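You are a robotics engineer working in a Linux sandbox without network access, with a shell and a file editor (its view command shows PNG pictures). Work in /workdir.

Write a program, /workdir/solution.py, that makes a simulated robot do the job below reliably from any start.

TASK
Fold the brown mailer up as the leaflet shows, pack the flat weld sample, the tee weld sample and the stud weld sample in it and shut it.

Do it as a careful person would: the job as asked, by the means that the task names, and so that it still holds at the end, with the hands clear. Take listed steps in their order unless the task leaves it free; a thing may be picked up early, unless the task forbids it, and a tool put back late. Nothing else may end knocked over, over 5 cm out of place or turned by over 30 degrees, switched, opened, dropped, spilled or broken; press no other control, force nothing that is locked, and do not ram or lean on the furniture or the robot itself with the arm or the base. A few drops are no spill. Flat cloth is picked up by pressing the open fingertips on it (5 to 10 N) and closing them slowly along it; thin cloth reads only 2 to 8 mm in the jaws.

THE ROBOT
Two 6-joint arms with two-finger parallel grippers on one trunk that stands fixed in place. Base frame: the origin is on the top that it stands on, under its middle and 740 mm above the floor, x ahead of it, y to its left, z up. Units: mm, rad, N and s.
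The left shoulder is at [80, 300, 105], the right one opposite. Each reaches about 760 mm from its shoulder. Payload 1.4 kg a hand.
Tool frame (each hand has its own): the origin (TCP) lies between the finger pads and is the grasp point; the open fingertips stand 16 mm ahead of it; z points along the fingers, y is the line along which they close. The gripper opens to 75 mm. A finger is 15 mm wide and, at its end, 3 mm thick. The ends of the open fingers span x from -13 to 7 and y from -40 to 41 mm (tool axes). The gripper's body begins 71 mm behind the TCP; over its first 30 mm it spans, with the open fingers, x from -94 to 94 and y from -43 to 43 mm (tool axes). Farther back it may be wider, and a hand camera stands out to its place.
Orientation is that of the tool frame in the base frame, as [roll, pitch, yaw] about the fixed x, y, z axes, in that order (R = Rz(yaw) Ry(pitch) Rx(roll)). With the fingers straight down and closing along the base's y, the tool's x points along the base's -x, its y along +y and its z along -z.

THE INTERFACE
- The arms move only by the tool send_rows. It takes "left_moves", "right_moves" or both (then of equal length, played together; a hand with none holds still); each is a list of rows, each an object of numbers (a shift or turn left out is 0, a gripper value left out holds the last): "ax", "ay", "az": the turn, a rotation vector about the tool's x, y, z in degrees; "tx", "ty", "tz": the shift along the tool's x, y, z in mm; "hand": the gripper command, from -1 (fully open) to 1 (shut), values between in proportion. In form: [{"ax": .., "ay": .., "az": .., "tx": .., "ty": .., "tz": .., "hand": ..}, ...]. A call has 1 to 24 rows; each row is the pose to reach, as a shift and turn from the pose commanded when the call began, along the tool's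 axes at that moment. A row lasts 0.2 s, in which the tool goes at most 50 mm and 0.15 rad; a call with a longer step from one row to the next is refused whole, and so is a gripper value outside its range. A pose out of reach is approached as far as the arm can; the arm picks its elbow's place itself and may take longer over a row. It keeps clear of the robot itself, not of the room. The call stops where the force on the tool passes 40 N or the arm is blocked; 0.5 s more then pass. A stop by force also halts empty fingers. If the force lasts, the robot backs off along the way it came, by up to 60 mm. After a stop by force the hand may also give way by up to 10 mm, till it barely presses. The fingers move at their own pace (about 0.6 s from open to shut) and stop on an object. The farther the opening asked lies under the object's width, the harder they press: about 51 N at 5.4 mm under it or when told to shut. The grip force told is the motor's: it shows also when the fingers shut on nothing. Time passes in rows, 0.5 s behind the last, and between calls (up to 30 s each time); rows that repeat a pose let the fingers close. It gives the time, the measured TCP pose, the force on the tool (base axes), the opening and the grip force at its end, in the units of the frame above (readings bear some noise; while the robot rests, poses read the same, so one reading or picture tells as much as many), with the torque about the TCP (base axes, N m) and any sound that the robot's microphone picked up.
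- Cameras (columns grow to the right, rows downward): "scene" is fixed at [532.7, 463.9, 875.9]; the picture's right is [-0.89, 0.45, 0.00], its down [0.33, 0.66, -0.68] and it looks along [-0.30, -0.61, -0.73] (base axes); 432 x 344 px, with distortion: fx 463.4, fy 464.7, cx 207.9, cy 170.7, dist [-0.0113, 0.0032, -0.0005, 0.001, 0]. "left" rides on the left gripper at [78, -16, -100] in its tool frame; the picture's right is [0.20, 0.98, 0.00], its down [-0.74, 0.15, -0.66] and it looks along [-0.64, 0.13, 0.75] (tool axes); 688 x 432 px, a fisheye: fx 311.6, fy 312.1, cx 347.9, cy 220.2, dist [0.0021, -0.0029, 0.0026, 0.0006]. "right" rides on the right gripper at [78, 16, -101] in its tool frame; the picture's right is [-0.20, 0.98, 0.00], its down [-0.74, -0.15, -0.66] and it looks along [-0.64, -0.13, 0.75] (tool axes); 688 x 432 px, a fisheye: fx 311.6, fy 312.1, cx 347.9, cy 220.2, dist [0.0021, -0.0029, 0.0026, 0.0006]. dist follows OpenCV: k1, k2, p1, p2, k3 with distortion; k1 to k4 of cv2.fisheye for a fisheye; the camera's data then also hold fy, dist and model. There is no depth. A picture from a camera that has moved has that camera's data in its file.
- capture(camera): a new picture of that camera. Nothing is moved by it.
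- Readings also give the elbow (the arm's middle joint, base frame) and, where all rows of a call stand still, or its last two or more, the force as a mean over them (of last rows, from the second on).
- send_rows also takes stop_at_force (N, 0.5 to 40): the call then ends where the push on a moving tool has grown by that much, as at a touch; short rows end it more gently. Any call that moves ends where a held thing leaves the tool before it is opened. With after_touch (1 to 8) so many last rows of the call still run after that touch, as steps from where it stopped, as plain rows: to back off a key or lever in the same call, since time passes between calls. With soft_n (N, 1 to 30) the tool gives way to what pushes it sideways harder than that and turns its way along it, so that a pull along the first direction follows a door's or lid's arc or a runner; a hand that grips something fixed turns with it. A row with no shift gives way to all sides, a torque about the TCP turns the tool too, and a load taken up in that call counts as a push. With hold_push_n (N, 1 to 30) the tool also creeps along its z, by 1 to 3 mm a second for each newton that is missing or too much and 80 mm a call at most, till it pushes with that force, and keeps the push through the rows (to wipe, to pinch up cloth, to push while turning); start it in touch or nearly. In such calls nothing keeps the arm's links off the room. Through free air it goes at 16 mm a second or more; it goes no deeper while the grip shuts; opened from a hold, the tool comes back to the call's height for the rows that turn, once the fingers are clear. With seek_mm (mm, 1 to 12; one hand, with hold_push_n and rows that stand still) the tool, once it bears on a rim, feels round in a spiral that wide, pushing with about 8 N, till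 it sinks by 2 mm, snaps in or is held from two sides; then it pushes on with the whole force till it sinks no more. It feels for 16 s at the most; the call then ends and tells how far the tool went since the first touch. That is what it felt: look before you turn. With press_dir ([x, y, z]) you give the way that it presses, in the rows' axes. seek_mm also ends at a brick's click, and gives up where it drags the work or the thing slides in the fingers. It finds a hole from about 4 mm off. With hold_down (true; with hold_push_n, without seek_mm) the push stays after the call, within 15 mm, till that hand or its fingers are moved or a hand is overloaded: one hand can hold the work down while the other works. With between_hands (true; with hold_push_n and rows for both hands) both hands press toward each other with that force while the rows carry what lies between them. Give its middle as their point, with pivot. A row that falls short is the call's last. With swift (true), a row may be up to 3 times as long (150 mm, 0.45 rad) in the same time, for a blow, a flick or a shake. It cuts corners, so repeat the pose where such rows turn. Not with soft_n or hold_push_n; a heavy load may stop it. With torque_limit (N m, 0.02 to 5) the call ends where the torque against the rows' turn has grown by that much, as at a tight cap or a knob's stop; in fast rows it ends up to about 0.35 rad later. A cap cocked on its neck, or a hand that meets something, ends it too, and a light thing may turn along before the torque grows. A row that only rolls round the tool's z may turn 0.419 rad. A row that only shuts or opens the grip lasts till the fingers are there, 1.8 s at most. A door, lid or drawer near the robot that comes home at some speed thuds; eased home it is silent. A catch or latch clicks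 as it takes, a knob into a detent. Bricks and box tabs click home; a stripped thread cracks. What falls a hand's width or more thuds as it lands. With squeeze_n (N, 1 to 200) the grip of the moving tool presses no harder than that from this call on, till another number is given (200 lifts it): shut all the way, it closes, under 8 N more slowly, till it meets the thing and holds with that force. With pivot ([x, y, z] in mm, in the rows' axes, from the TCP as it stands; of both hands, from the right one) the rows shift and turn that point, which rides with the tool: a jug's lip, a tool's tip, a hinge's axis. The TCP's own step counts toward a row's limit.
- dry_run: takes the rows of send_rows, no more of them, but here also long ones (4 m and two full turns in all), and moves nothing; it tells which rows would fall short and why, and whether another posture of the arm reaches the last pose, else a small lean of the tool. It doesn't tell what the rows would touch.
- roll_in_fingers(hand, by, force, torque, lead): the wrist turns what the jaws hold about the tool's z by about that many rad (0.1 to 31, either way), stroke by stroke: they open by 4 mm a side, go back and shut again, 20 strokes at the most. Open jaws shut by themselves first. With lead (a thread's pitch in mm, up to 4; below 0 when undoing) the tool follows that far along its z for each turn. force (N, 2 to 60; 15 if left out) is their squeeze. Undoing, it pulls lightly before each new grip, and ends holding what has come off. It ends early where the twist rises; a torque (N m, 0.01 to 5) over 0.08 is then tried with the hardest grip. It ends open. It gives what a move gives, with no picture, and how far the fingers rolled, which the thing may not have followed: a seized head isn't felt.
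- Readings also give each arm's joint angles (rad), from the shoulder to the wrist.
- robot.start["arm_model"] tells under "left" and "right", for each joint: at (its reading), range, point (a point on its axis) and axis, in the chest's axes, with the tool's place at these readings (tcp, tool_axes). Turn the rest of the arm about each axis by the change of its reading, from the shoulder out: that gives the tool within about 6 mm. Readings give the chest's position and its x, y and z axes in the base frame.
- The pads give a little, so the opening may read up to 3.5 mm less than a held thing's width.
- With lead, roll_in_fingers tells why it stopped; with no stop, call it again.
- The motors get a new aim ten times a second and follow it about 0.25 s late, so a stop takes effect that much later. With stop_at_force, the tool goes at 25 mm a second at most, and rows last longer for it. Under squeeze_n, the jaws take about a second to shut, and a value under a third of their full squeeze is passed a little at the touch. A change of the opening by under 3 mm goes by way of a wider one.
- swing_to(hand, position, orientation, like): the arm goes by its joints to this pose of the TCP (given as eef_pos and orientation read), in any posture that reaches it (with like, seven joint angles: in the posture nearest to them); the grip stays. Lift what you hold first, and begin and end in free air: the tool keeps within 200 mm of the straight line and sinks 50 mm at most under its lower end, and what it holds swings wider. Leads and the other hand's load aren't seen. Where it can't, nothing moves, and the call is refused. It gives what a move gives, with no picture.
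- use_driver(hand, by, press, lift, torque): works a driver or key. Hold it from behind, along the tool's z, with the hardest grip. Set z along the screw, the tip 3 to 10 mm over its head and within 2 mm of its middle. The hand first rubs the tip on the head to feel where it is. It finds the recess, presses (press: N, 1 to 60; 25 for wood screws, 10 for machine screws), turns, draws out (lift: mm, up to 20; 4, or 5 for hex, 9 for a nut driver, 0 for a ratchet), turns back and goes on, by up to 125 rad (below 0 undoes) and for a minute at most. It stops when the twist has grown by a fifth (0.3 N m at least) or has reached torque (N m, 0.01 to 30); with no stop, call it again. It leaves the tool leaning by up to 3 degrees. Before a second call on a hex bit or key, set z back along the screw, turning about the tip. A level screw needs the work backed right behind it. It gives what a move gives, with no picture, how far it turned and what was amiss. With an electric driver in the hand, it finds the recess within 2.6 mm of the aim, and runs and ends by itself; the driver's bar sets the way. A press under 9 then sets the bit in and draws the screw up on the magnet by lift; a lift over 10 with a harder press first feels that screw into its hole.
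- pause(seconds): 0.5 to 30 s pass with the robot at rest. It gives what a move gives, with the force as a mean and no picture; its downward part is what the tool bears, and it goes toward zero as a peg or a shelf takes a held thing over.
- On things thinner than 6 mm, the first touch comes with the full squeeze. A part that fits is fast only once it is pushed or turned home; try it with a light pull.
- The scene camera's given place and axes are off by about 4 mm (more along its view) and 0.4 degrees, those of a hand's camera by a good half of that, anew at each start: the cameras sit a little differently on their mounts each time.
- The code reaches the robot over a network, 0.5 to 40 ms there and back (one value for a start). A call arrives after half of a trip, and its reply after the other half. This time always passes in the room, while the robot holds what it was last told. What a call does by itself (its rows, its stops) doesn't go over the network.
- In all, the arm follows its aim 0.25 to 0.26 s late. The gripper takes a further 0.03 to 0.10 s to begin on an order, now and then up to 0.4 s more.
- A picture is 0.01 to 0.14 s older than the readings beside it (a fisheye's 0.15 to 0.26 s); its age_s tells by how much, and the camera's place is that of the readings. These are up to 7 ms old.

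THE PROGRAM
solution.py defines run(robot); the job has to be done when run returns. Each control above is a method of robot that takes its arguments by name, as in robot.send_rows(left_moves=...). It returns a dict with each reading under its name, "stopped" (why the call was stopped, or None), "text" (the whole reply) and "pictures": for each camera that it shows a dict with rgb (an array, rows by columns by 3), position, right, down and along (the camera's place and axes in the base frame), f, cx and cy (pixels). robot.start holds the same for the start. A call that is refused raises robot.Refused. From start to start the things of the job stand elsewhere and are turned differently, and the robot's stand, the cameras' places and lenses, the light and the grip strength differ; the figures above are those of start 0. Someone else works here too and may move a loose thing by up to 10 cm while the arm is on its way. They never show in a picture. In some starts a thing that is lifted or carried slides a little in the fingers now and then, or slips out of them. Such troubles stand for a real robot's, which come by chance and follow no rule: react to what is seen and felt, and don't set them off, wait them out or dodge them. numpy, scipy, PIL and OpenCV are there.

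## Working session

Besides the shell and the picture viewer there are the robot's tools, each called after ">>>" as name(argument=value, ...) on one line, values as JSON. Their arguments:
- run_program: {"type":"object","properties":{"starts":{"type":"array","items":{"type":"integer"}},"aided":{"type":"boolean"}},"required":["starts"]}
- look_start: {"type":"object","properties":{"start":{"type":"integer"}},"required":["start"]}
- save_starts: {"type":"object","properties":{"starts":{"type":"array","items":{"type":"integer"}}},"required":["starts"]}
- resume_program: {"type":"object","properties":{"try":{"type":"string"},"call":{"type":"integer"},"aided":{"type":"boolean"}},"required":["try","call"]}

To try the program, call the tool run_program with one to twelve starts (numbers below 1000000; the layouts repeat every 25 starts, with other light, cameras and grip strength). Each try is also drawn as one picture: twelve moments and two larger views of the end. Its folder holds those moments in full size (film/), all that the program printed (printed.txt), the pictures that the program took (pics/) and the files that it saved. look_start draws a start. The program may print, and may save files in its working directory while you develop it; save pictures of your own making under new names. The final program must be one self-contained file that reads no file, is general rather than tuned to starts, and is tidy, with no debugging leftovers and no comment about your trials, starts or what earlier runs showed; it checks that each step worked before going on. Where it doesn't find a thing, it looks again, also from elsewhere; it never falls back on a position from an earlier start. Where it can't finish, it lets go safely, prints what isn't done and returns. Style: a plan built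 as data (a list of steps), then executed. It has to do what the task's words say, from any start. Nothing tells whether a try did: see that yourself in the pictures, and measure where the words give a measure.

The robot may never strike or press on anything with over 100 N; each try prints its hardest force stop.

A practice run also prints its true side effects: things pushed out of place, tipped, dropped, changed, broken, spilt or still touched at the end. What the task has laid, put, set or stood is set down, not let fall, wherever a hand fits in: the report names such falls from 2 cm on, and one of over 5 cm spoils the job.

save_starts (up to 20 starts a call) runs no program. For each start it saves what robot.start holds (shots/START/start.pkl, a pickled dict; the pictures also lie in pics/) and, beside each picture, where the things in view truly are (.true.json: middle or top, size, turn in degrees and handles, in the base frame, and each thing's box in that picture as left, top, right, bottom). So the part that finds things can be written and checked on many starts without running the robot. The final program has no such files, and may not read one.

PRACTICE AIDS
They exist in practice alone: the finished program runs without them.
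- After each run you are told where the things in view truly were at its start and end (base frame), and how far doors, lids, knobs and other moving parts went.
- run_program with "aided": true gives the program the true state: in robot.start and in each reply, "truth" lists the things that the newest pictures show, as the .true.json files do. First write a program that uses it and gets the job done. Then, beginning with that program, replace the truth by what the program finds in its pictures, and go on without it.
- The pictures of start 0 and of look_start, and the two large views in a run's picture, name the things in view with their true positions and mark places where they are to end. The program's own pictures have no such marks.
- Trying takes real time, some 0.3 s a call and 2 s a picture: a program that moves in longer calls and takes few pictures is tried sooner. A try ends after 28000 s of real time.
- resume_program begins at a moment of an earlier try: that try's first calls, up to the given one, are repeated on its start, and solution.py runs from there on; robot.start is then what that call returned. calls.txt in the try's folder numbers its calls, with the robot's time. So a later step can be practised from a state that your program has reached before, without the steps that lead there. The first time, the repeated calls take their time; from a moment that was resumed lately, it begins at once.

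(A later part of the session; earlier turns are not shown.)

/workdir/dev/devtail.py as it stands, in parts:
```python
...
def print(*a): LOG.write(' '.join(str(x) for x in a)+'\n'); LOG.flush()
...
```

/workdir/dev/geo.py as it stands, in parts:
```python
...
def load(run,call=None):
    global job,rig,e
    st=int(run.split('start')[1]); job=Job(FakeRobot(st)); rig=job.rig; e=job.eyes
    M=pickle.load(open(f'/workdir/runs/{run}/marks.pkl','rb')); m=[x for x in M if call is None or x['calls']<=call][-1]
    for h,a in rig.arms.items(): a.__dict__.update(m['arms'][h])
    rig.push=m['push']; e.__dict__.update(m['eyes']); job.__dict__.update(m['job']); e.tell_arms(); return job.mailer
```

```bash
cd /workdir; cat src/e_view.py src/f_eyes.py src/h_pack.py; cat /tmp/e1.py; cat dev/devtail.py; cat dev/s; ls dev
```

```text
# ---------------------------------------------------------------- pictures

class View:
    """A picture, its lens and the spheres that may block it. Points are given in the camera's axes: right, down, along."""

    def __init__(self, picture, blockers=POLE):
        self.blockers = blockers
        self.rgb = picture["rgb"].astype(np.float32)
        self.focus = np.array([picture["f"], picture["fy"]])
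        self.middle = np.array([picture["cx"], picture["cy"]])
        self.bend, self.fisheye = picture["dist"], picture["model"] == "fisheye"
        axes = np.array([picture["right"], picture["down"], picture["along"]]).T
        u, _, v = np.linalg.svd(axes)
        self.given = rigid(u @ v, picture["position"])
        self.grey = self.rgb.mean(2)
        self.level = np.log(self.grey + 6)
        self.slopes = {}
        warmth = cv2.GaussianBlur(3 * self.rgb[..., 0] - 2 * self.rgb[..., 2], (0, 0), 1)
        dark = (warmth < 0.68 * np.percentile(self.grey, 70)).astype(np.uint8)
        dark = cv2.morphologyEx(dark, cv2.MORPH_OPEN, np.ones((9, 9) if self.fisheye else (4, 4), np.uint8))
        self.usable = 1 - cv2.dilate(dark, np.ones((9, 9), np.uint8)).astype(np.float32)

    def pixels(self, points):
        x, y, z = np.moveaxis(points, -1, 0)
        k = self.bend
        if self.fisheye:
            off = np.hypot(x, y) + 1e-9
            angle = np.arctan2(off, z)
            square = np.minimum(angle ** 2, 2)
            scale = angle * (1 + square * (k[0] + square * (k[1] + square * (k[2] + square * k[3])))) / off
            u, v = x * scale, y * scale
        else:
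            x, y = x / np.maximum(z, 1), y / np.maximum(z, 1)
            square = np.minimum(x * x + y * y, 2)
            scale = 1 + square * (k[0] + square * (k[1] + square * k[4]))
            u = x * scale + 2 * k[2] * x * y + k[3] * (square + 2 * x * x)
            v = y * scale + k[2] * (square + 2 * y * y) + 2 * k[3] * x * y
        return np.stack([u, v], -1) * self.focus + self.middle

    @staticmethod
    def sample(image, pixels):
        """An image's values at pixels, zero outside it."""
        flat = pixels.reshape(-1, 2).astype(np.float32)
        grid = np.resize(flat, (len(flat) // 512 + 1, 512, 2))
        values = cv2.remap(image, grid, None, cv2.INTER_LINEAR).reshape(-1, *image.shape[2:])
        return values[:len(flat)].reshape(*pixels.shape[:-1], *image.shape[2:])

    def slope(self, pixels, normals, blur):
        """The step in log brightness at pixels, across lines with these normals."""
        if blur not in self.slopes:
            smooth = cv2.GaussianBlur(self.level, (0, 0), blur)
            self.slopes[blur] = np.dstack(np.gradient(smooth)[::-1]) * 2.5 * np.hypot(blur, 1)
        return (self.sample(self.slopes[blur], pixels) * normals).sum(-1)

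    def fingertip(self, near):
        """The pixel of the fingertip's end near a pixel, or None where it doesn't stand out."""
        left, top = np.round(near - 20).astype(int)
        patch = cv2.resize(cv2.GaussianBlur(self.grey, (0, 0), 0.7)[top:top + 41, left:left + 41], None, fx=4, fy=4)
        finger, behind = np.percentile(patch[110:], 8), np.median(patch[:80])
        _, labels, sizes, _ = cv2.connectedComponentsWithStats((patch < (finger + behind) / 2).astype(np.uint8))
        if behind < 1.5 * finger or len(sizes) < 2:
            return None
        rows, columns = np.nonzero(labels == 1 + sizes[1:, cv2.CC_STAT_AREA].argmax())
        end = rows < rows.min() + 12
        if rows.min() < 8 or np.ptp(columns[end]) > 56:
            return None
        return (np.array([columns[end].mean(), rows.min()]) - 1.5) / 4 + (left, top)


def make_marks():
    """Points along the flat blank's edges: (panel, panel across the edge or -1, x, y, outward x, outward y)."""
    names, marks = list(PANELS), []
    shapes = [np.float32(PANELS[name][3]) for name in names]
    for index, shape in enumerate(shapes):
        corners = shape if cv2.contourArea(shape, True) > 0 else shape[::-1]
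        for a, b in zip(corners, np.roll(corners, -1, 0)):
            n, along = int(np.linalg.norm(b - a) / 5), unit(b - a)
            out = np.array([along[1], -along[0]])
            for point in (a + (b - a) * (i + 0.5) / n for i in range(n)):
                across = next((k for k, outline in enumerate(shapes) if k != index
                               and cv2.pointPolygonTest(outline, tuple(point + 3.5 * out), False) >= 0), -1)
                if across < 0 or PANELS[names[across]][0] != names[index]:
                    marks.append((index, across, *point, *out))
    return np.array(marks)


def outline(mailer):
    """Where the marks now are."""
    flat = np.c_[MARKS[:, 2:4], np.full(len(MARKS), CARD / 2), np.ones(len(MARKS))]
    return np.einsum("nij,nj->ni", mailer.panels[OWNER, :3], flat)


def covered(frames, eye, points):
    """Which points the mailer's panels, in these frames, hide from an eye."""
    hidden = np.zeros(len(points), bool)
    for name, flat in zip(PANELS, np.linalg.inv(frames)):
        start, ends = apply(flat, eye), apply(flat, points)
        part = (CARD / 2 - start[2]) / (ends[:, 2] - start[2] + 1e-9)
        met = (start + part[:, None] * (ends - start))[:, :2]
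        inside = (met @ HULLS[name][:, :2].T + HULLS[name][:, 2]).max(1) < 1.5
        hidden |= inside & (part > 0) & (part < 1) & (np.abs(ends[:, 2] - CARD / 2) > 2.5)
    return hidden


def shadowed(spheres, eye, points):
    """Which points these spheres hide from an eye."""
    middles = spheres[:, :3] - eye
    clear = np.linalg.norm(middles, axis=1) > spheres[:, 3] + 22
    lengths = np.linalg.norm(points - eye, axis=1)[:, None]
    reach = (points - eye) / lengths @ middles[clear].T
    miss = (middles[clear] ** 2).sum(1) - reach ** 2
    return ((reach > 0) & (reach < lengths) & (miss < (spheres[clear, 3] + 1.5) ** 2)).any(1)


def nudge(values):
    """A small shift (mm) and turn (degrees) as a frame."""
    return rigid(rotation(np.radians(values[3:])), values[:3])


def twist(point, axis):
    """Turn and shift at the origin for one degree about an axis."""
    return np.radians(np.r_[axis, np.cross(point, axis)])


def nudges(frame):
    """The twists that go with a nudge's six values in a frame."""
    axes = frame[:3, :3].T
    return np.vstack([np.c_[0 * axes, axes], [twist(frame[:3, 3], axis) for axis in axes]])


MARKS = make_marks()
OWNER, ACROSS = MARKS[:, 0].astype(int), MARKS[:, 1].astype(int)
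IS_CREASE = np.array([k >= 0 and PANELS[list(PANELS)[i]][0] == list(PANELS)[k] for i, k in zip(OWNER, ACROSS)])
HANGS_ON = np.array([[hinge in lineage(name) for hinge in HINGES] for name in PANELS])

# What the pictures tell, and how well it is known beforehand (mm, degrees).
UNKNOWNS = {"place": [30, 30, 8], "angles": [0.2] * len(HINGES), "scene": [4] * 3 + [0.4] * 3,
            "shake": [0.3] * 3 + [0.07] * 3}
for side in HANDS:
    UNKNOWNS |= {side: [2] * 3 + [0.25] * 3, side + " joints": [1, 1, 1, 2.7, 2.7, 2.7],
                 side + " play": [0.05, 0.05, 0.05, 0.2, 0.2, 0.2], side + " footing": [50] * 3 + [0.3, 0.4, 0.01]}
FOOTING_PITCH = -0.9
ENDS = np.cumsum([len(spread) for spread in UNKNOWNS.values()])
PART = {name: np.arange(end - len(spread), end) for (name, spread), end in zip(UNKNOWNS.items(), ENDS)}


class Eyes:
    """A Kalman filter over the mailer's place and folds and the arms' and cameras' errors, fed by edges."""

    def __init__(self, rig):
        self.rig = rig
        self.state = np.zeros(ENDS[-1])
        self.doubt = np.diag(np.concatenate(list(UNKNOWNS.values())) ** 2)
        self.posture = {hand: arm.joints for hand, arm in rig.arms.items()}
        self.random = np.random.default_rng(0)
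        self.support = {}
        for hand, arm in rig.arms.items():
            self.state[PART[hand + " footing"][4]] = FOOTING_PITCH
            tcp, twists = self.tool(hand)
            self.measure(arm.tcp[:3, 3] - tcp[:3, 3], (np.cross(twists[:, :3], tcp[:3, 3]) + twists[:, 3:]).T, 1.5)
        self.tell_arms()

    @property
    def mailer(self):
        return Mailer(self.state[PART["place"]], dict(zip(HINGES, self.state[PART["angles"]])))

    def forget(self, indices, values, spreads):
        self.state[indices] = values
        self.doubt[indices, :] = self.doubt[:, indices] = 0
        self.doubt[indices, indices] = np.square(spreads)

    def measure(self, misses, moves, noise):
        """Takes in measurements, given how far the state misses them and how each unknown moves them."""
        gain = self.doubt @ moves.T @ np.linalg.inv(moves @ self.doubt @ moves.T + noise ** 2 * np.eye(len(misses)))
        self.state += gain @ misses
        self.doubt -= gain @ moves @ self.doubt

    def expect(self, name, angle, spread=8):
        """A crease has been worked and should now stand at about this angle."""
        self.forget([PART["angles"][HINGES.index(name)]], angle, spread)

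    def loosen(self, names, spread):
        """These creases may have given a little."""
        for index in (PART["angles"][HINGES.index(name)] for name in names):
            self.doubt[index, index] += spread ** 2

    def spread(self, name):
        index = PART["angles"][HINGES.index(name)]
        return np.sqrt(self.doubt[index, index])

    def disturb(self, mm=3, degrees=1.2):
        """The mailer has been touched, so it may have slid."""
        self.doubt[PART["place"], PART["place"]] += np.square([mm, mm, degrees])

    def carried(self, motion, mm=4, degrees=2):
        """The mailer has gone along with a hand."""
        frame, place = motion @ self.mailer.frame, self.mailer.place
        yaw = np.degrees(np.arctan2(frame[1, 0], frame[0, 0]))
        self.state[PART["place"]] = *frame[:2, 3], place[2] + wrap(yaw - place[2])
        self.disturb(mm, degrees)

    def tool(self, hand):
        """The tool's true frame, and how each unknown moves it."""
        arm, twists = self.rig.arms[hand], np.zeros((len(self.state), 6))
        errors = np.radians(self.state[PART[hand + " joints"]] + self.state[PART[hand + " play"]])
        tcp, points, axes = arm.chain(arm.joints + errors + arm.sag(arm.joints))
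        footing = nudge(self.state[PART[hand + " footing"]])
        twists[PART[hand + " joints"]] = twists[PART[hand + " play"]] = list(map(twist, apply(footing, points), axes))
        twists[PART[hand + " footing"]] = nudges(footing)
        return footing @ tcp, twists

    def camera(self, view, name):
        """The camera's true frame, and how each unknown moves it."""
        frame, twists = view.given, np.zeros((len(self.state), 6))
        if name in HANDS:
            tcp, twists = self.tool(name)
            frame = tcp @ inverse(self.rig.arms[name].tcp) @ frame
        frame = frame @ nudge(self.state[PART[name]] + self.state[PART["shake"]])
        twists[PART[name]] = twists[PART["shake"]] = nudges(frame)
        return frame, twists

    def edges(self, view, name, panels=np.ones(len(PANELS), bool)):
        """The mailer's edges that should show: points, their pixels and how the unknowns move these."""
        mailer, (camera, twists) = self.mailer, self.camera(view, name)
        frames, eye = mailer.panels, camera[:3, 3]
        own, next_to = frames[OWNER], frames[ACROSS]
        flat = np.c_[MARKS[:, 2:4], np.full(len(MARKS), CARD / 2), np.ones(len(MARKS))]
        points, beside = (np.einsum("nij,nj->ni", f, flat)[:, :3] for f in (own, next_to))
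        out, face = np.einsum("nij,nj->ni", own[:, :3, :2], MARKS[:, 4:]), own[:, :3, 2]
        along, sight = np.cross(face, out), eye - points
        front, next_front = (np.sign((sight * f[:, :3, 2]).sum(1))[:, None] for f in (own, next_to))
        bend = np.degrees(np.arccos((face * next_to[:, :3, 2]).sum(1).clip(-1, 1)))
        narrow = np.array([panel[:3] in ("top", "inn") for panel in PANELS])[OWNER]
        scored = IS_CREASE & (bend < 10) & (front[:, 0] > 0) & ~narrow
        folded = IS_CREASE & (bend > 30)
        cut = ~IS_CREASE & ((ACROSS < 0) | (np.linalg.norm(points - beside, axis=1) > 6))
        thick = cut & ((sight * out).sum(1) > 0)
        lift = np.where(folded[:, None], (front * face + next_front * next_to[:, :3, 2]) * 0.75, front * face)
        points = points + CARD / 2 * lift * ~thick[:, None]

        def pixels(p):
            return view.pixels(apply(inverse(camera), p))

        at = pixels(points)
        flow = np.stack([pixels(points + step) - at for step in np.eye(3)], -1)
        tangent = np.einsum("nij,nj->ni", flow, along)
        scale = view.focus[0] / np.linalg.norm(sight, axis=1)
        normals = tangent[:, ::-1] * (1, -1) / np.linalg.norm(tangent, axis=1)[:, None]
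        pull = np.einsum("ni,nij->nj", normals, flow)
        widths = thick * CARD * np.abs((pull * face).sum(1)) + scored * 6 * np.abs((pull * out).sum(1))
        shown = ((scored & (widths > 3) | folded | cut) & (view.sample(view.usable, at) > 0.9) & (points[:, 2] > -1)
                 & (np.linalg.norm(tangent, axis=1) > 0.35 * scale) & panels[OWNER])
        shown[shown] = ~covered(frames, eye, points[shown]) & ~shadowed(view.blockers, eye, points[shown])
        wrench = np.c_[np.cross(points, pull), pull]
        moves = -wrench @ twists.T
        moves[:, PART["place"]] = np.c_[pull[:, :2], wrench @ twist(mailer.frame[:3, 3], UP)]
        creases = [mailer.crease(hinge) for hinge in HINGES]
        moves[:, PART["angles"]] = wrench @ np.array([twist(c[:3, 3], -c[:3, 1]) for c in creases]).T * HANGS_ON[OWNER]
        noise = np.hypot(0.7, scale * np.select([cut, scored], [0.4, 0.7], 1.2))
        return SimpleNamespace(**{key: value[shown] for key, value in dict(
            points=points, out=out, at=at, normals=normals, widths=widths, scored=scored, cut=cut, moves=moves,
            noise=noise, owner=OWNER).items()})

    @staticmethod
    def matches(view, edges, windows):
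        """For each edge point the four strongest edges across it: their offsets in pixels and strengths."""
        offsets = np.arange(-windows.max() - 1, windows.max() + 1.1, 0.5)
        normals = edges.normals[:, None]
        line = edges.at[:, None] + normals * offsets[:, None]
        half = normals * np.maximum(edges.widths, 2)[:, None, None] / 2

        tangents = normals[..., ::-1] * (1, -1)

        def slope(pixels, blur):
            return sum(view.slope(pixels + k * tangents, normals, blur) for k in (-2, 0, 2)) / 3

        def band(fall, rise):
            return np.sqrt(np.maximum(-fall, 0) * np.maximum(rise, 0))

        step = np.abs(slope(line, 0.9)) / 0.1
        score = band(slope(line - half, 2.5), slope(line + half, 2.5))
        flutes = np.sort([band(*(view.slope(line + side * 0.8 * half + k * tangents, normals, 0.9) for side in (-1, 1)))
                          for k in (-4, -2, 0, 2, 4)], axis=0)[-2] / np.where(edges.widths < 3, 0.07, 0.14)[:, None]
        thick = np.maximum(flutes, np.minimum(step, np.where(edges.widths < 3, 1.2, 0.5)[:, None]))
        strength = np.where(edges.scored[:, None], np.minimum(score / 0.022, 1 + score),
< truncated lines 287-341 >
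...)[edges.owner] + 2) / (2 * edges.noise) ** 2
            doubt = np.linalg.inv(known + edges.moves.T * weights @ edges.moves)
            step = doubt @ (edges.moves.T @ (weights * offsets) + known @ (prior - self.state))
        self.state += step
        return edges, (strengths > 0) & (np.abs(misses) < 1.5), (doubt + doubt.T) / 2

    def fit(self, view, name, prior, share=1.0):
        """Fits the mailer to a picture. Gives False, and is back at the prior, where it doesn't match."""
        loose = [hinge for hinge in HINGES if self.spread(hinge) > 4]
        stages = [(self.roughly, prior, share), (self.roughly, prior, 0.35 * share)]
        stages += [(self.swing, hinge, prior) for hinge in loose]
        for stage, *values in stages + [(self.finely, prior, window) for window in (5, 3, 2.5)]:
            if len(self.edges(view, name).at) < 30:
                self.state = prior
                return False
            result = stage(view, name, *values)
        edges, found, doubt = result
        self.support = {panel: (found[edges.owner == k].sum(), (edges.owner == k).sum())
                        for k, panel in enumerate(PANELS)}
        if found[edges.cut].mean() < 0.7 if edges.cut.sum() > 15 else found.mean() < 0.8:
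            self.state = prior
            return False
        self.doubt = doubt
        return True

    def search(self, view, name, mm, degrees):
        """Looks for the mailer far from where it was, in a plan view of the picture."""
        camera, mailer, cell = self.camera(view, name)[0], self.mailer, 3
        points = outline(mailer)
        along = np.einsum("nij,nj->ni", mailer.panels[OWNER, :3, :2], MARKS[:, :3:-1] * (-1, 1))
        use = ((ACROSS < 0) | IS_CREASE & (points[:, 2] > 20)) & (np.abs(along[:, 2]) < 0.3)
        use &= ~covered(mailer.panels, camera[:3, 3], points)
        arms, along, layers = (points - mailer.frame[:3, 3])[use], along[use], np.round(points[use, 2] / 12)
        n, margin = mm // cell, 310 // cell
        steps = np.arange(-n - margin, n + margin + 1) * cell
        ground = np.stack(np.meshgrid(steps + mailer.place[0], steps + mailer.place[1], indexing="ij"), -1)
        maps = {}
        for layer in np.unique(layers):
            plane = np.dstack([ground, np.full(ground.shape[:2], 12 * layer + 2)])
            at = view.pixels(apply(inverse(camera), plane))
            level = cv2.GaussianBlur(view.sample(view.level, at), (0, 0), 0.9)
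            usable = cv2.erode(view.sample(view.usable, at), np.ones((5, 5), np.uint8))
            dx, dy = np.gradient(level)
            for k in range(12):
                across, lengthwise = (np.abs(dx * cosd(15 * k + a) + dy * sind(15 * k + a)) for a in (90, 0))
                edge = np.float32(np.minimum((across - lengthwise) / 0.04, 1).clip(0) * usable)
                edge = cv2.dilate(edge, np.ones((3, 3), np.uint8))
                maps[layer, k] = edge - cv2.blur(edge, (15, 15))
        best = []
        for yaw in np.arange(-degrees, degrees + 1, 3):
            cells = np.round(apply(turn(UP, yaw), arms)[:, :2] / cell).astype(int) + margin
            bins = np.round((np.degrees(np.arctan2(along[:, 1], along[:, 0])) + yaw) / 15).astype(int) % 12
            score = sum(maps[layer, k][i:i + 2 * n + 1, j:j + 2 * n + 1]
                        for (i, j), layer, k in list(zip(cells, layers, bins))[::2])
            i, j = np.unravel_index(score.argmax(), score.shape)
            best.append((score.max(), (i - n) * cell, (j - n) * cell, yaw))
        return mailer.place + max(best)[1:]

    def locate(self, view, name, mm, degrees):
        """Fits the mailer to a picture after a wide search. A small shift is put down to the camera."""
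        state, doubt = self.state.copy(), self.doubt.copy()
        place = self.search(view, name, mm, degrees)
        self.state[PART["place"]] = place
        moves = self.edges(view, name).moves
        seen = moves @ (self.state - state)
        step = np.linalg.solve(np.linalg.inv(doubt) + moves.T @ moves / 900, moves.T @ seen / 900)
        if step @ np.linalg.solve(doubt, step) + np.sum((seen - moves @ step) ** 2) / 900 < (50 if self.unaimed(name) else 16):
            self.state, prior = state + step, state
        else:
            self.forget(PART["place"], place, [30, 30, 8])
            prior = self.state.copy()
        if self.fit(view, name, prior, 0.5 if self.unaimed(name) else 0.25):
            return True
        self.state, self.doubt = state, doubt
        return False

    def unaimed(self, name):
        return name in HANDS and np.trace(self.doubt[np.ix_(*[PART[name + " joints"]] * 2)]) > 18

    def see_fingers(self, view, hand):
        """Learns from the open fingertips' pixels how the camera sits on its hand."""
        arm = self.rig.arms[hand]
        for sign in (-1, 1):
            tip = apply(inverse(view.given) @ arm.tcp, (6.5, sign * (arm.width / 2 + 1.5), 15.5))
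            mount = self.state[PART[hand]]
            at = [view.pixels(apply(inverse(nudge(mount + step)), tip)) for step in np.vstack([np.zeros(6), np.eye(6)])]
            seen = view.fingertip(at[0])
            if seen is not None:
                moves = np.zeros((2, len(self.state)))
                moves[:, PART[hand]] = (at[1:] - at[0]).T
                self.measure(seen - at[0], moves, 0.7)

    def age(self, name):
        """Lets the passing errors fade as the arm moves, and the folded creases creep."""
        self.forget(PART["shake"], 0, UNKNOWNS["shake"])
        bent = PART["angles"][np.abs(self.state[PART["angles"]]) > 3]
        self.doubt[bent, bent] += 1
        if name in HANDS:
            joints, play = self.rig.arms[name].joints, PART[name + " play"]
            kept = np.exp(-np.linalg.norm(joints - self.posture[name]) / 0.8)
            self.posture[name] = joints
            self.state[play] *= kept
            self.doubt[play, :] *= kept
            self.doubt[:, play] *= kept
            self.doubt[play, play] += (1 - kept ** 2) * np.square(UNKNOWNS[name + " play"])

    def tell_arms(self):
        self.rig.mailer = self.mailer
        for hand, arm in self.rig.arms.items():
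            before = arm.tip()
            arm.offsets = np.radians(self.state[PART[hand + " joints"]] + self.state[PART[hand + " play"]])
            arm.footing = nudge(self.state[PART[hand + " footing"]])
            arm.goal = arm.tip() @ inverse(before) @ arm.goal

    def take(self, name):
        self.rig.wait(0.5)
        self.age(name)
        return View(self.rig.robot.capture(camera=name)["pictures"][name], self.rig.spheres())

    def look(self, name):
        """Takes a picture and fits the mailer to it. Gives whether that worked."""
        view = self.take(name)
        seen = not self.unaimed(name) and self.fit(view, name, self.state.copy()) or self.locate(view, name, 120, 30)
        self.tell_arms()
        return seen

    def carry(self, hand, name, goal):
        """Sets a sample down at a place."""
        rig, (across, weight) = self.rig, SAMPLES[name]
        hold = pose((0, 0, 5), -UP, np.array([1.0, 0, 0]))
        hold = hold @ rig.choose({0: [self.eyes.samples[name] @ hold, goal @ hold]}, [hand])[2]
        rig.make_way(hand, [self.eyes.samples[name] @ hold, goal @ hold])
        rig.travel(hand, shift(z=70) @ self.eyes.samples[name] @ hold, across + 30, over=100)
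        self.eyes.look(hand)
        grasp = self.eyes.samples[name] @ hold
        rig.move(hand, [shift(z=28) @ grasp], rest=1)
        rig.move(hand, [grasp], mm=12, rest=1)
        rig.settle(hand, 2)
        width = rig.grip(hand, 0)
        rig.move(hand, [shift(z=20) @ grasp], push=weight * UP, mm=10)
        rig.travel(hand, shift(z=20) @ goal @ hold, over=80, push=weight * UP)
        self.eyes.look(hand)
        rig.move(hand, [goal @ hold], mm=6, rest=2)
        rig.grip(hand, across + 20)
        rig.rise(hand, 70)
        self.eyes.look(hand)
def run(robot):
    job=begin(robot); Dev.V=1; st=which(robot)
    S=[('find_mailer',),('survey','right'),('survey','left')]
    A=(270,0,90)
    S+=[('raise_flap','front',55),('raise_flap','front',80,A),('raise_flap','inner+',32,A),('raise_flap','inner-',32,A),('raise_flap','back ear+',82,A),('raise_flap','back ear-',82,A),('drag',A,20),
      ('pin','right','-'),('fold_ear','left','+'),('unpin','right'),('pin','left','+'),('fold_ear','right','-'),('unpin','left'),
      ('drag',(275,-15,103),15),('lift_back','right','-'),('drag',(275,0,262)),
      ('hold_back','right','+'),('hoist','left','-'),('roll_in','left','-'),('unpin','right'),
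      ('hold_front','left','-'),('hoist','right','+'),('roll_in','right','+'),('unpin','left')]
    do(job,S)

# ================= DEV =================
import pickle, os
np.set_printoptions(suppress=True, precision=1, linewidth=200)
LOG=open('log.txt','w')
def print(*a): LOG.write(' '.join(str(x) for x in a)+'\n'); LOG.flush()
NAMES={'front wall':'front','back wall':'back','lid':'lid','tuck flap':'tuck'}
for _s,_n in(('+','right'),('-','left')): NAMES.update({f'{_n} lid wing':'wing'+_s,f'{_n} back ear':'back ear'+_s,f'{_n} front ear':'front ear'+_s,f'{_n} outer wall':'outer'+_s,f'{_n} wall top':'top'+_s,f'{_n} inner wall':'inner'+_s})
CAL={3:dict(right=[0.37,-0.35,1.4,-0.36,0.23,0.03],left=[-1.03,1.58,-1.44,4.2,3.87,0.97])}
class Dev: truth=Mailer(); things={}; seen=set(); shots=[]; marks=[]; calls=0; clock=0; shown={}; V=1; tilt=0; z=2
def note_truth(r):
    if 'truth' not in r: return
    Dev.seen=set()
    place,angles=Dev.truth.place,Dev.truth.angles
    for t in r['truth']:
        n=t['name'].replace('brown mailer ',''); Dev.things[n]=t
        if n in NAMES: angles[NAMES[n]]=t['now']; Dev.seen.add(NAMES[n])
        if n=='brown mailer': place=np.array([*t['centre'][:2],t['yaw']],float); Dev.tilt=t['tilt']; Dev.z=t['centre'][2]; Dev.seen.add('floor')
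    Dev.truth=Mailer(place,angles)
def changes():
    out=[]; p=Dev.truth.place; o=Dev.shown.get('p')
    if o is None or np.hypot(*(p-o)[:2])>1.5 or abs(p[2]-o[2])>1.5: Dev.shown['p']=p.copy(); out.append('M%d,%d,%d'%tuple(p))
    if Dev.tilt>1 or Dev.z>3: out.append(f't{Dev.tilt}z{Dev.z:.0f}')
    for n,a in Dev.truth.angles.items():
        if abs(a-Dev.shown.get(n,0))>1.9: Dev.shown[n]=a; out.append(f"{n.replace('front ear','fe').replace('back ear','be')}={a:.0f}")
    return ' '.join(out)
def I(v): return ','.join('%d'%round(x) for x in v)
_take=Rig.take
def take(s,r):
    Dev.reply=r; Dev.calls+=1; Dev.clock=r['clock']; note_truth(r); n=len(s.sounds); _take(s,r)
    odd=[(k,v) for k,v in r.items() if not k.startswith(('left_','right_','chest','clock','text','stopped','truth','pictures','stops so')) and 'allow a turn' not in k]
    if odd: print('  ',odd)
    return r
Rig.take=take
_send=Rig.send
def send(s,hand,frames,width=None,**o):
    a=s.arms[hand]; g=a.goal; stop=_send(s,hand,frames,width,**o); M=inverse(Dev.truth.frame); c=changes()
    gap=clearance(s.arms['left'].spheres(),s.arms['right'].spheres())
    if Dev.V>1 or c or stop or gap<10: print(Dev.calls,hand[0],I(apply(M,g[:3,3])),'e',I(M[:3,:3]@(a.tip()[:3,3]-g[:3,3])),'F',I(M[:3,:3]@a.force),'w%.1f'%a.width,c,'GAP%d'%gap if gap<10 else '',('STOP '+stop[:90]) if stop else '')
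    return stop
Rig.send=send
_wait=Rig.wait
def wait(s,t): _wait(s,t); c=changes(); c and print(Dev.calls,'wait',c)
Rig.wait=wait
def mark(job,label):
    rig=job.rig; label and print('==',Dev.calls,label,'t=%.0f'%Dev.clock)
    Dev.marks.append(dict(calls=Dev.calls,clock=Dev.clock,label=label,arms={h:dict(a.__dict__) for h,a in rig.arms.items()},push=dict(rig.push),eyes={k:v for k,v in job.eyes.__dict__.items() if k!='rig'},job={k:v for k,v in job.__dict__.items() if k not in('rig','eyes')},truth=(Dev.truth.place.copy(),dict(Dev.truth.angles)),things=dict(Dev.things)))
    Dev.marks[-1]=pickle.loads(pickle.dumps(Dev.marks[-1])); pickle.dump(Dev.marks,open('marks.pkl','wb'))
def begin(robot,run=None):
    import glob
    if run: robot.start.setdefault('arm_model',pickle.load(open('/workdir/shots/%d/start.pkl'%(int(run.split('start')[1])%25),'rb'))['arm_model'])
    note_truth(robot.start); job=Dev.job=Job(robot)
    if run:
        m=[m for m in pickle.load(open(f'/workdir/runs/{run}/marks.pkl','rb')) if abs(m['clock']-robot.start['clock'])<.3][-1]
        for h,a in job.rig.arms.items(): a.__dict__.update(m['arms'][h])
        job.rig.push=m['push']; job.eyes.__dict__.update(m['eyes']); job.__dict__.update(m['job']); Dev.calls=m['calls']; Dev.truth=Mailer(*m['truth']); Dev.things=m['things']; note_truth(robot.start); Dev.clock=m['clock']; changes()
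    return job
def do(job,steps):
    try:
        for s in steps: getattr(job,s[0])(*s[1:]); mark(job,s[:3])
    except Trouble as e: print('TROUBLE',e); mark(job,'trouble')
def _samples(s):
    out={}
    for n in('flat','tee','stud'):
        t=Dev.things.get(n+' weld sample')
        if t: out[n]=shift(z=max(0,t['foot_top_z'][0]))@planar(*t['centre'][:2],t['yaw']+(90 if n=='tee' else 0))
    return out
if not hasattr(Eyes,'find_sample'): Eyes.samples=property(_samples)
def etake(s,cam):
    rig=s.rig; rig.wait(0.5); s.age(cam); r=rig.robot.capture(camera=cam); Dev.calls+=1; note_truth(r); v=View(r['pictures'][cam],rig.spheres())
    Dev.shots.append(dict(call=Dev.calls,cam=cam,pic={k:v for k,v in r['pictures'][cam].items() if k!='rgb'},q={h:a.joints.copy() for h,a in rig.arms.items()},w={h:a.width for h,a in rig.arms.items()},truth=(Dev.truth.place.copy(),dict(Dev.truth.angles)),seen=set(Dev.seen),things=dict(Dev.things),prior=(s.state.copy(),s.doubt.copy())))
    pickle.dump(Dev.shots,open('shots.pkl','wb')); return v
Eyes.take=etake
_look=Eyes.look
def look(s,cam,*a,**k):
    ok=_look(s,cam,*a,**k); m=s.mailer; T=Dev.truth; Dev.shots[-1]['post']=(s.state.copy(),ok)
    bad=' '.join('%s:%.0f/%.0f'%(n,m.angles[n],T.angles[n]) for n in HINGES if n in Dev.seen and abs(m.angles[n]-T.angles[n])>2.5)
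    d=m.place-T.place; d[2]=wrap(d[2])
    print(Dev.calls,'look',cam[0],'' if ok else 'FAILED','%d/%d'%tuple(np.sum(list(s.support.values()) or [(0,0)],0)),'d',I(d),bad,changes()); mark(Dev.job,None); return ok
Eyes.look=look

def which(robot): 
    S=[pickle.load(open('/workdir/shots/%d/start.pkl'%n,'rb')) for n in range(25)]
    return min(range(25),key=lambda n:sum(np.abs(np.subtract(S[n][k],robot.start[k])).sum() for k in('left_eef_pos','right_eef_pos')))
#!/bin/bash
# s [pattern-from] : summary of the newest runs, and the tail of each log
n=$(ls /workdir/runs | tail -1 | cut -c1-3)
for d in /workdir/runs/${n}_*; do echo "--- $(basename $d)"; if [ -n "$1" ]; then tail -$1 $d/log.txt | sed 's/  */ /g' | cut -c1-150; else grep -E "^==|TROUB|STOP|FAILED|GAP" $d/log.txt | sed 's/  */ /g'| cut -c1-120; fi; tail -6 $d/printed.txt; done
body.py
cam.py
cheat.py
devtail.py
ed.py
fake
fake2
fit0.py
fit1.py
free028.pkl
geo.py
kfit.py
kin.py
last
lib0.py
log
mk
mk2
mont
off.py
ol.py
s
truepic.py
```

```bash
cd /workdir; dev/s 45; ls runs/036_start15 runs/036_start15/film; cat dev/geo.py
```

```text
--- 036_start15
301 look r 375/449 d -1,2,0 
== 305 ('pin', 'right', '-') t=544
308 look l 370/455 d -1,1,0 inner+:42/38 
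313 l 117,-52,41 e -2,-1,1 F 3,3,2 w2.0 fe+=-0 
315 l 59,-38,42 e 1,-1,1 F 4,4,2 w2.0 fe+=151 
317 l 85,-21,42 e -1,-2,1 F -3,0,7 w2.0 fe+=94 
318 l 85,-21,42 e -4,-1,-1 F -3,-2,2 w23.8 fe+=91 
321 look l 206/229 d 0,3,0 inner+:41/38 
== 321 ('fold_ear', 'left', '+') t=581
== 323 ('unpin', 'right') t=583
326 look l 363/468 d 0,2,0 inner+:42/38 
== 330 ('pin', 'left', '+') t=593
333 look r 353/413 d -1,2,0 top+:-2/1 inner+:42/38 
337 r -114,-53,41 e 1,0,0 F -3,6,0 w2.0 fe-=0 
339 r -55,-39,42 e -1,-1,2 F -6,5,1 w2.0 fe-=152 
341 r -82,-21,43 e 0,-3,1 F 4,-2,3 w2.0 fe-=94 
342 r -82,-21,43 e 2,-3,0 F 0,-1,1 w24.1 fe-=92 
345 look r 176/195 d -1,1,0 top+:-2/1 inner+:42/38 
== 345 ('fold_ear', 'right', '-') t=626
== 347 ('unpin', 'left') t=629
352 look l 329/404 d -1,2,0 top+:-2/1 inner+:42/38 back ear-:87/89 
357 l 27,-52,40 e 0,0,1 F -6,-2,5 w2.6 M274,-16,102 
== 359 ('drag', (275, -15, 103), 15) t=645
365 look r 336/398 d 0,2,0 
369 r -88,81,28 e 3,0,0 F -4,3,2 w2.0 M273,-12,102 be-=87 
370 r -87,42,38 e 3,-8,-1 F -2,2,13 w2.0 M280,-9,104 back=73 lid=-35 
372 r -86,51,42 e 2,2,1 F 1,-6,1 w2.0 M266,-12,105 back=45 lid=-26 
373 r -81,58,42 e 3,1,1 F 1,-6,1 w30.0 M271,-13,107 back=41 
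376 look r 332/416 d 1,1,0 lid:0/-26 
== 376 ('lift_back', 'right', '-') t=680
381 look l 207/314 d -1,1,0 lid:0/-26 top+:-3/1 inner+:42/38 
383 l 26,-53,40 e -1,1,0 F 7,3,0 w2.6 back=38 
386 l 27,-53,40 e -1,0,0 F -5,3,6 w2.6 M273,-8,-178 back=36 
387 l 27,-55,40 e 1,0,-1 F -1,0,0 w50.5 M273,-10,-178 t16z16 
388 l 27,-55,90 e -4,5,-6 F 0,1,-3 w50.5 t16z16 
389 l 27,-55,130 e -4,5,-4 F 0,-1,-2 w50.5 t16z16 
390 l -68,-331,140 e 3,3,-1 F -4,0,3 w50.5 t16z16 
391 r 27,-54,90 e -3,0,4 F 0,1,0 w60.1 t16z16 
392 wait t16z16
393 look r FAILED 155/381 d -2,2,0 back:41/36 top+:-3/1 inner+:42/38 t16z16
394 r 27,-54,140 e -5,-4,-1 F -2,0,-2 w60.1 t16z16 
395 wait t16z16
396 look r FAILED 119/435 d -2,2,0 back:41/36 top+:-3/1 inner+:42/38 t16z16
TROUBLE the mailer isn't where it was
== 396 trouble t=711
--- 036_start7
272 look l 332/442 d -1,1,0 front ear-:-15/-12 
276 l 117,-54,41 e -1,1,0 F 0,-3,3 w2.0 front=85 fe+=0 
278 l 59,-40,42 e -1,2,-1 F 5,4,4 w2.0 fe+=152 
280 l 85,-23,44 e -2,1,0 F -3,-3,4 w2.0 fe+=93 
281 l 85,-23,44 e -2,1,0 F 0,0,0 w23.8 fe+=91 
284 look l 180/206 d -2,1,0 
== 284 ('fold_ear', 'left', '+') t=553
== 286 ('unpin', 'right') t=556
289 look l 369/471 d -1,2,0 top+:-3/-0 inner+:46/43 
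== 294 ('pin', 'left', '+') t=566
297 look r 343/400 d -1,2,0 top+:-3/1 inner+:46/43 
301 r -114,-54,41 e 0,1,1 F 0,0,5 w2.0 fe-=0 
303 r -56,-41,42 e -3,0,1 F -4,5,0 w2.0 fe-=152 
305 r -82,-24,44 e -2,0,1 F 3,-3,4 w2.0 fe-=94 
306 r -82,-24,44 e 0,-2,1 F 3,-2,1 w23.8 fe-=91 
309 look r 166/180 d 0,0,0 top+:-3/1 inner+:46/43 
== 309 ('fold_ear', 'right', '-') t=600
== 311 ('unpin', 'left') t=603
316 look l 289/354 d 0,2,0 top+:-3/1 inner+:46/43 
318 l 26,-59,40 e 2,8,-2 F 4,3,1 w2.8 M268,5,91 front=90 
321 l 24,-55,40 e 3,5,-1 F 7,4,0 w2.5 M272,-15,103 
== 323 ('drag', (275, -15, 103), 15) t=619
329 look r 319/371 d 1,-1,0 
335 r -86,46,38 e -1,-9,-4 F -1,-6,28 w2.0 M285,-12,103 t2z3 back=72 lid=-34 be-=88 
336 wait M283,-13,103 t3z4
337 r -83,48,42 e -3,4,-2 F 0,-4,12 w2.0 M262,-17,106 back=48 lid=-28 fe-=89 
338 r -79,51,42 e -1,-5,-6 F -2,5,0 w30.0 M263,-19,108 back=38 
341 look r 349/406 d -1,0,0 front:85/88 lid:0/-28 
== 341 ('lift_back', 'right', '-') t=655
346 look l 163/265 d -1,-1,0 front:85/88 lid:0/-28 top+:-3/1 inner+:48/43 
348 l 24,-57,40 e 5,6,0 F 3,1,2 w2.8 M261,-20,109 
349 l 24,-54,40 e 5,5,-1 F -3,-2,2 w2.8 back=36 
351 l 21,-42,40 e 10,-8,-2 F -5,4,3 w2.2 M263,-1,-176 
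352 l 21,-43,40 e 7,-4,-3 F -1,2,2 w49.6 t11z11 
353 l 21,-43,90 e 4,1,-7 F -2,0,-2 w49.6 t11z11 
354 l 21,-43,130 e 4,1,-5 F 0,-1,-2 w49.6 t11z11 
355 l -88,-320,140 e 11,-2,-2 F -5,0,4 w49.6 t11z11 lid=-34 
356 r 26,-56,90 e 4,12,0 F 4,5,-2 w59.9 t11z11 
357 wait t11z11
358 look r FAILED 121/362 d -2,5,0 front:85/89 back:38/36 top+:-3/1 inner+:48/43 t11z11
359 r 26,-57,140 e 0,6,-4 F 0,-1,-2 w59.9 t11z11 
360 wait t11z11
361 look r FAILED 131/411 d -2,5,0 front:85/89 back:38/36 top+:-3/1 inner+:48/43 t11z11
TROUBLE the mailer isn't where it was
== 361 trouble t=687
runs/036_start15:
calls.txt
film
film.png
log.txt
marks.pkl
pics
printed.txt
shots.pkl
solution.py

runs/036_start15/film:
00_0s.png
01_20s.png
02_61s.png
03_86s.png
04_124s.png
05_163s.png
06_235s.png
07_292s.png
08_406s.png
09_502s.png
10_656s.png
11_711s.png
exec(open('/workdir/dev/ol.py').read())
job=Job(FakeRobot(3)); rig=job.rig; e=job.eyes
SH=lambda n:n.replace('front ear','fe').replace('back ear','be')
def setm(place,ang):
    e.state[:3]=place
    for k in HINGES: e.expect(k,ang.get(k,0))
    return job.mailer
def post(h,t,w): a=rig.arms[h]; return a.spheres(a.within(a.readings_for(t)[0]),w)
def chk(h,t,w,m,skip=(),oth=None,short=False):
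    a=rig.arms[h]; q,room=a.readings_for(t); j=np.minimum(q-a.range[:,0],a.range[:,1]-q); S=a.spheres(a.within(q),w)
    D={k:v for k,v in m.distances(S).items() if k not in skip} or {"none":99}; k=min(D,key=D.get)
    o=clearance(S,oth) if oth is not None else 99
    if short: return min(100*room+4,rig.margin(h,a.within(q),w,POLE,HINGES),D[k],o-10)
    return 'J%d%+d own%d %s:%d'%(j.argmin()+1,np.degrees(room),rig.margin(h,a.within(q),w,POLE,HINGES),SH(k),D[k])+(' gap%d'%o if oth is not None else '')
def load(run,call=None):
    global job,rig,e
    st=int(run.split('start')[1]); job=Job(FakeRobot(st)); rig=job.rig; e=job.eyes
    M=pickle.load(open(f'/workdir/runs/{run}/marks.pkl','rb')); m=[x for x in M if call is None or x['calls']<=call][-1]
    for h,a in rig.arms.items(): a.__dict__.update(m['arms'][h])
    rig.push=m['push']; e.__dict__.update(m['eyes']); job.__dict__.update(m['job']); e.tell_arms(); return job.mailer
```

```bash
cd /workdir; ls runs | tail -20; for r in runs/031* runs/032* runs/033*; do echo "--- $r"; grep -E "lid=|back=" $r/log.txt | sed 's/  */ /g' | cut -c1-160 | head -30; done; cat runs/036_start15/printed.txt | tail -40
```

```text
030_start3
030_start7
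031_start15
031_start19
031_start5
031_start7
032_start15
032_start19
033_start15
033_start19
033_start5
033_start7
034_start15
034_start19
034_start5
034_start7
035_start15
035_start7
036_start15
036_start7
--- runs/031_start15
75 wait t3z4 front=148 back=3 fe+=-27 fe-=-27
76 l 30,-36,40 e -1,-13,0 F 0,3,2 w2.6 M289,225,104 t2z5 front=94 back=0 be+=2 fe+=-12 outer+=2 fe-=-12 
252 r 23,157,73 e -3,51,-12 F 5,16,-4 w2.3 back=5 lid=7 
253 r 21,131,82 e -3,65,-4 F 3,18,-1 w2.3 back=7 lid=14 tuck=78 
254 r 22,116,77 e -2,75,2 F 4,20,0 w2.3 M263,85,159 lid=19 tuck=81 
255 r 22,105,68 e -2,81,7 F 3,23,1 w2.3 back=-0 lid=26 tuck=83 
257 r 20,157,98 e 0,33,-2 F 0,-1,4 w2.0 back=6 tuck=63 
258 r 20,157,98 e -1,7,-4 F 1,-3,1 w40.3 back=-0 lid=11 tuck=82 
--- runs/031_start19
77 l 27,-22,19 e -3,0,9 F 0,2,12 w3.1 M228,127,115 t3z4 front=144 back=3 fe+=-13 fe-=-13 
79 l 23,-43,37 e 1,-7,3 F 3,2,3 w2.5 M238,135,120 t2z4 front=92 back=-0 fe+=-12 fe-=-12 
255 r 18,195,73 e -2,20,-7 F 1,10,-3 w2.2 M272,113,157 back=6 lid=5 tuck=70 
256 r 20,193,82 e -1,15,-3 F 2,10,-2 w2.2 M283,137,157 back=9 lid=7 
258 r 21,181,68 e 0,23,-1 F 0,13,-3 w2.2 M290,154,157 back=5 tuck=84 
260 r 19,220,98 e 0,-13,-2 F 0,-8,0 w2.1 M282,145,158 back=15 tuck=64 
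261 r 20,220,98 e 0,-14,-3 F 1,-4,1 w40.1 back=0 lid=-1 tuck=73 
--- runs/031_start5
76 l 27,-18,20 e -1,-3,7 F -4,3,9 w3.6 M206,132,82 t3z4 front=145 back=3 fe+=-15 fe-=-15 
78 l 28,-38,40 e -1,-10,0 F -1,2,5 w2.4 M220,128,85 t2z4 front=93 back=-0 fe+=-15 fe-=-15 
254 r 20,158,73 e -2,50,-10 F 3,16,-3 w2.4 back=5 lid=7 
255 r 21,135,82 e -1,61,-1 F 4,19,-1 w2.4 M263,87,159 back=7 lid=15 
256 r 19,117,77 e -1,70,6 F 4,18,2 w2.4 back=-0 lid=29 
257 r 21,106,68 e -1,79,10 F 3,22,2 w2.4 M265,88,158 lid=26 tuck=84 
259 r 20,159,98 e 1,30,0 F 3,-2,4 w2.2 back=5 lid=30 tuck=62 
260 r 20,159,98 e 1,5,0 F 2,5,-2 w40.1 back=-0 lid=11 tuck=88 
--- runs/031_start7
85 l 31,-21,19 e -1,0,10 F 0,3,14 w3.4 M327,35,108 t4z5 front=144 back=4 fe+=-9 fe-=-9 
87 l 30,-40,37 e -1,-8,1 F 6,2,0 w2.5 M340,39,110 t2z3 front=94 back=-0 fe+=-13 fe-=-13 
--- runs/032_start15
74 l 27,-20,18 e -2,-3,8 F 1,2,13 w4.0 M274,225,102 t3z4 front=144 back=3 fe+=-11 fe-=-11 
76 l 32,-29,36 e -3,-17,2 F -3,1,8 w2.3 M297,225,103 t2z4 front=95 back=-0 fe+=-13 outer+=2 fe-=-13 
171 r 47,178,129 e 1,2,-2 F -1,4,-6 w2.0 back=29 lid=8 tuck=59 
173 r 47,206,70 e 0,3,0 F 1,-6,1 w2.0 back=12 lid=0 tuck=80 
174 r 47,221,39 e 0,3,-1 F -3,-4,2 w2.0 back=4 lid=-4 tuck=71 
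--- runs/032_start19
73 l 26,-18,20 e -2,-3,8 F -1,1,12 w3.2 M234,133,114 t4z5 front=145 back=4 fe+=-13 fe-=-13 
75 l 25,-43,40 e -1,-8,0 F 4,1,-1 w2.4 M245,137,120 t2z5 front=92 back=0 be+=2 fe+=-13 outer+=2 fe-=-13 
156 r 43,156,154 e 1,6,-2 F -2,6,-6 w2.0 back=41 lid=8 tuck=44 
158 r 46,205,81 e 1,2,0 F 2,-6,1 w2.0 back=16 lid=0 tuck=78 
159 r 46,223,39 e 0,2,-1 F -1,-2,3 w2.0 back=4 lid=-4 tuck=71 
--- runs/033_start15
--- runs/033_start19
76 wait M231,128,118 t3z4 front=148 back=3 fe+=-28 fe-=-28
78 l 27,-51,38 e -3,0,-1 F -3,-2,0 w49.9 M237,129,120 front=88 back=0 
--- runs/033_start5
80 l -23,-60,48 e 1,5,-3 F 0,1,-3 w3.6 M210,132,85 t2z4 back=2 
94 l 25,-54,44 e 0,2,-1 F 3,4,0 w2.6 M221,132,87 back=0 
--- runs/033_start7
```

```bash
cd /workdir; ls runs/036_start15/pics | tail -12; dev/mont 2 1 runs/036_start15/film/10_656s.png runs/036_start15/film/11_711s.png $(ls runs/036_start15/pics/*.png | tail -5 | head -2)
```

```text
399_left.json
399_left.png
412_right.json
412_right.png
424_right.json
424_right.png
429_left.json
429_left.png
442_right.json
442_right.png
445_right.json
445_right.png
```

View /tmp/m.png

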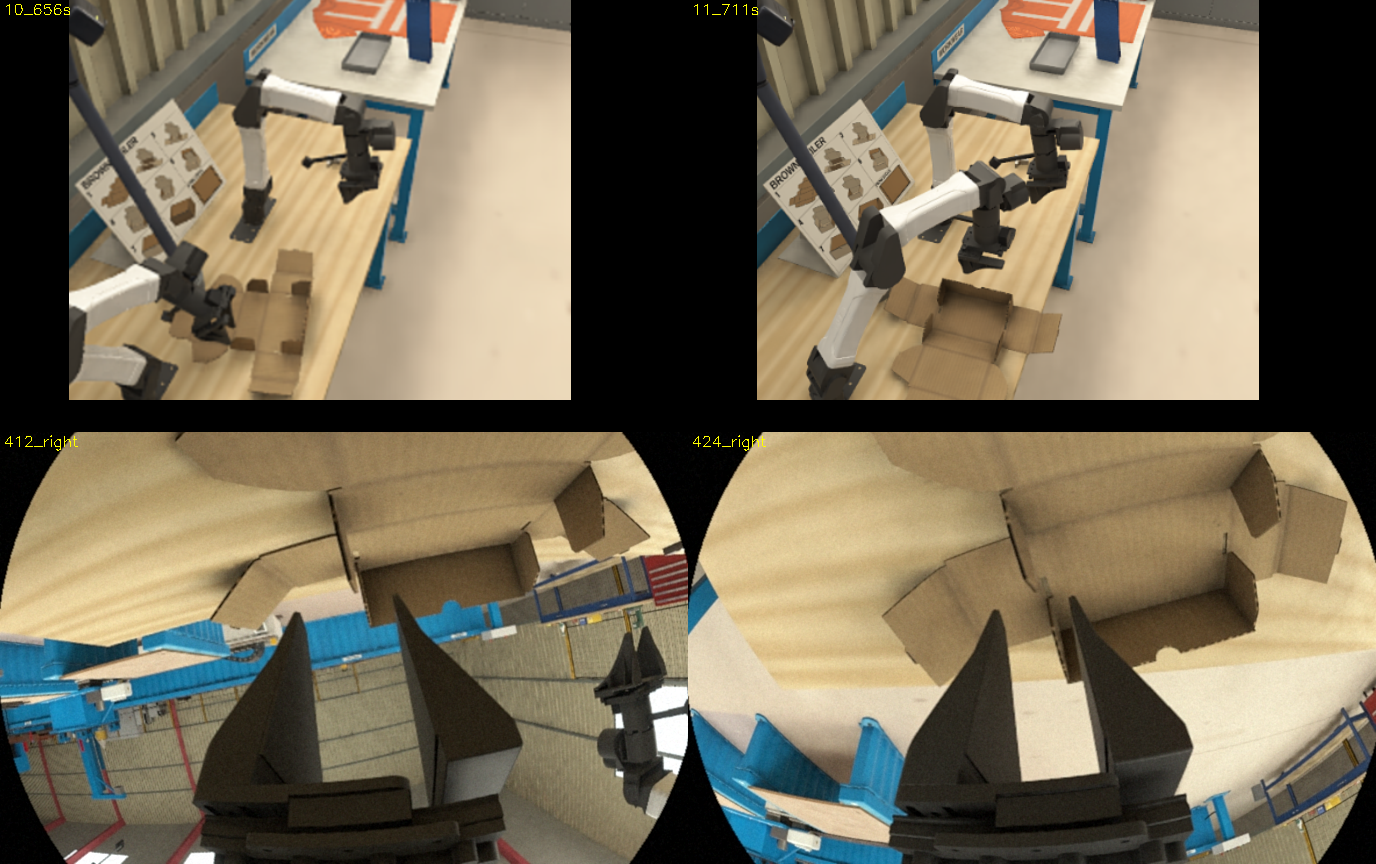

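```bash
cd /workdir; sed -n '/^16[4-9]/,$p' runs/032_start15/log.txt | head -30 | cut -c1-160; grep -n "lid" runs/032_start15/printed.txt | head; cat runs/036_start15/printed.txt | head; python3 - <<'E'
import pickle
M=pickle.load(open('/workdir/runs/036_start15/marks.pkl','rb'))
for n in ('lid','back wall','tuck flap','brown mailer','right lid wing','right back ear','right outer wall','right wall top','right inner wall'): print(M[-1]['things'].get(n))
E
```

```text
168 look r  263/306 d -2,1,0  
171 r 47,178,129 e 1,2,-2 F -1,4,-6 w2.0 back=29 lid=8 tuck=59  
173 r 47,206,70 e 0,3,0 F 1,-6,1 w2.0 back=12 lid=0 tuck=80  
174 r 47,221,39 e 0,3,-1 F -3,-4,2 w2.0 back=4 lid=-4 tuck=71  
176 r 47,199,44 e -2,20,-7 F 0,11,-2 w2.0 tuck=77  
TROUBLE the back wall doesn't fold
== 177 trouble t=308
{'name': 'brown mailer lid', 'centre': [279.0, -166.0, 16.0], 'moves': 'turns', 'axis': [-1.0, -0.04, 0.0], 'pivot': [277.0, -117.0, 23.0], 'now': -28.2, 'shut_open': [90.0, 0.0]}
{'name': 'brown mailer back wall', 'centre': [276.0, -88.0, 12.0], 'moves': 'turns', 'axis': [-1.0, -0.04, 0.0], 'pivot': [275.0, -60.0, 2.0], 'now': 36.1, 'shut_open': [90.0, 0.0]}
{'name': 'brown mailer tuck flap', 'centre': [282.0, -242.0, 6.0], 'handles': [[283.0, -261.0, 3.0]], 'moves': 'turns', 'axis': [-1.0, -0.04, 0.0], 'pivot': [281.0, -215.0, 9.0], 'now': -0.4, 'shut_open': [90.0, 0.0]}
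{'name': 'brown mailer', 'centre': [273.0, -10.0, 16.0], 'size': [176.0, 103.0, 3.0], 'yaw': -178.0, 'tilt': 16, 'foot_top_z': [0.0, 31.0]}
{'name': 'brown mailer right lid wing', 'centre': [180.0, -170.0, 17.0], 'handles': [[159.0, -181.0, 16.0]], 'moves': 'turns', 'axis': [-0.04, 0.99, 0.14], 'pivot': [202.0, -168.0, 16.0], 'now': 1.2, 'shut_open': [90.0, 0.0]}
{'name': 'brown mailer right back ear', 'centre': [190.0, -83.0, 33.0], 'handles': [[190.0, -73.0, 48.0]], 'moves': 'turns', 'axis': [-0.04, 0.94, -0.35], 'pivot': [191.0, -92.0, 13.0], 'now': 89.4, 'shut_open': [90.0, 0.0]}
{'name': 'brown mailer right outer wall', 'centre': [154.0, -15.0, 16.0], 'moves': 'turns', 'axis': [-0.04, 0.96, 0.27], 'pivot': [185.0, -14.0, 16.0], 'now': 0.0, 'shut_open': [90.0, 0.0]}
{'name': 'brown mailer right wall top', 'centre': [120.0, -16.0, 16.0], 'moves': 'turns', 'axis': [-0.04, 0.96, 0.27], 'pivot': [124.0, -16.0, 16.0], 'now': 0.7, 'shut_open': [90.0, 0.0]}
{'name': 'brown mailer right inner wall', 'centre': [94.0, -23.0, 34.0], 'handles': [[77.0, -27.0, 47.0]], 'moves': 'turns', 'axis': [-0.04, 0.96, 0.27], 'pivot': [117.0, -17.0, 16.0], 'now': 38.2, 'shut_open': [90.0, 0.0]}
```

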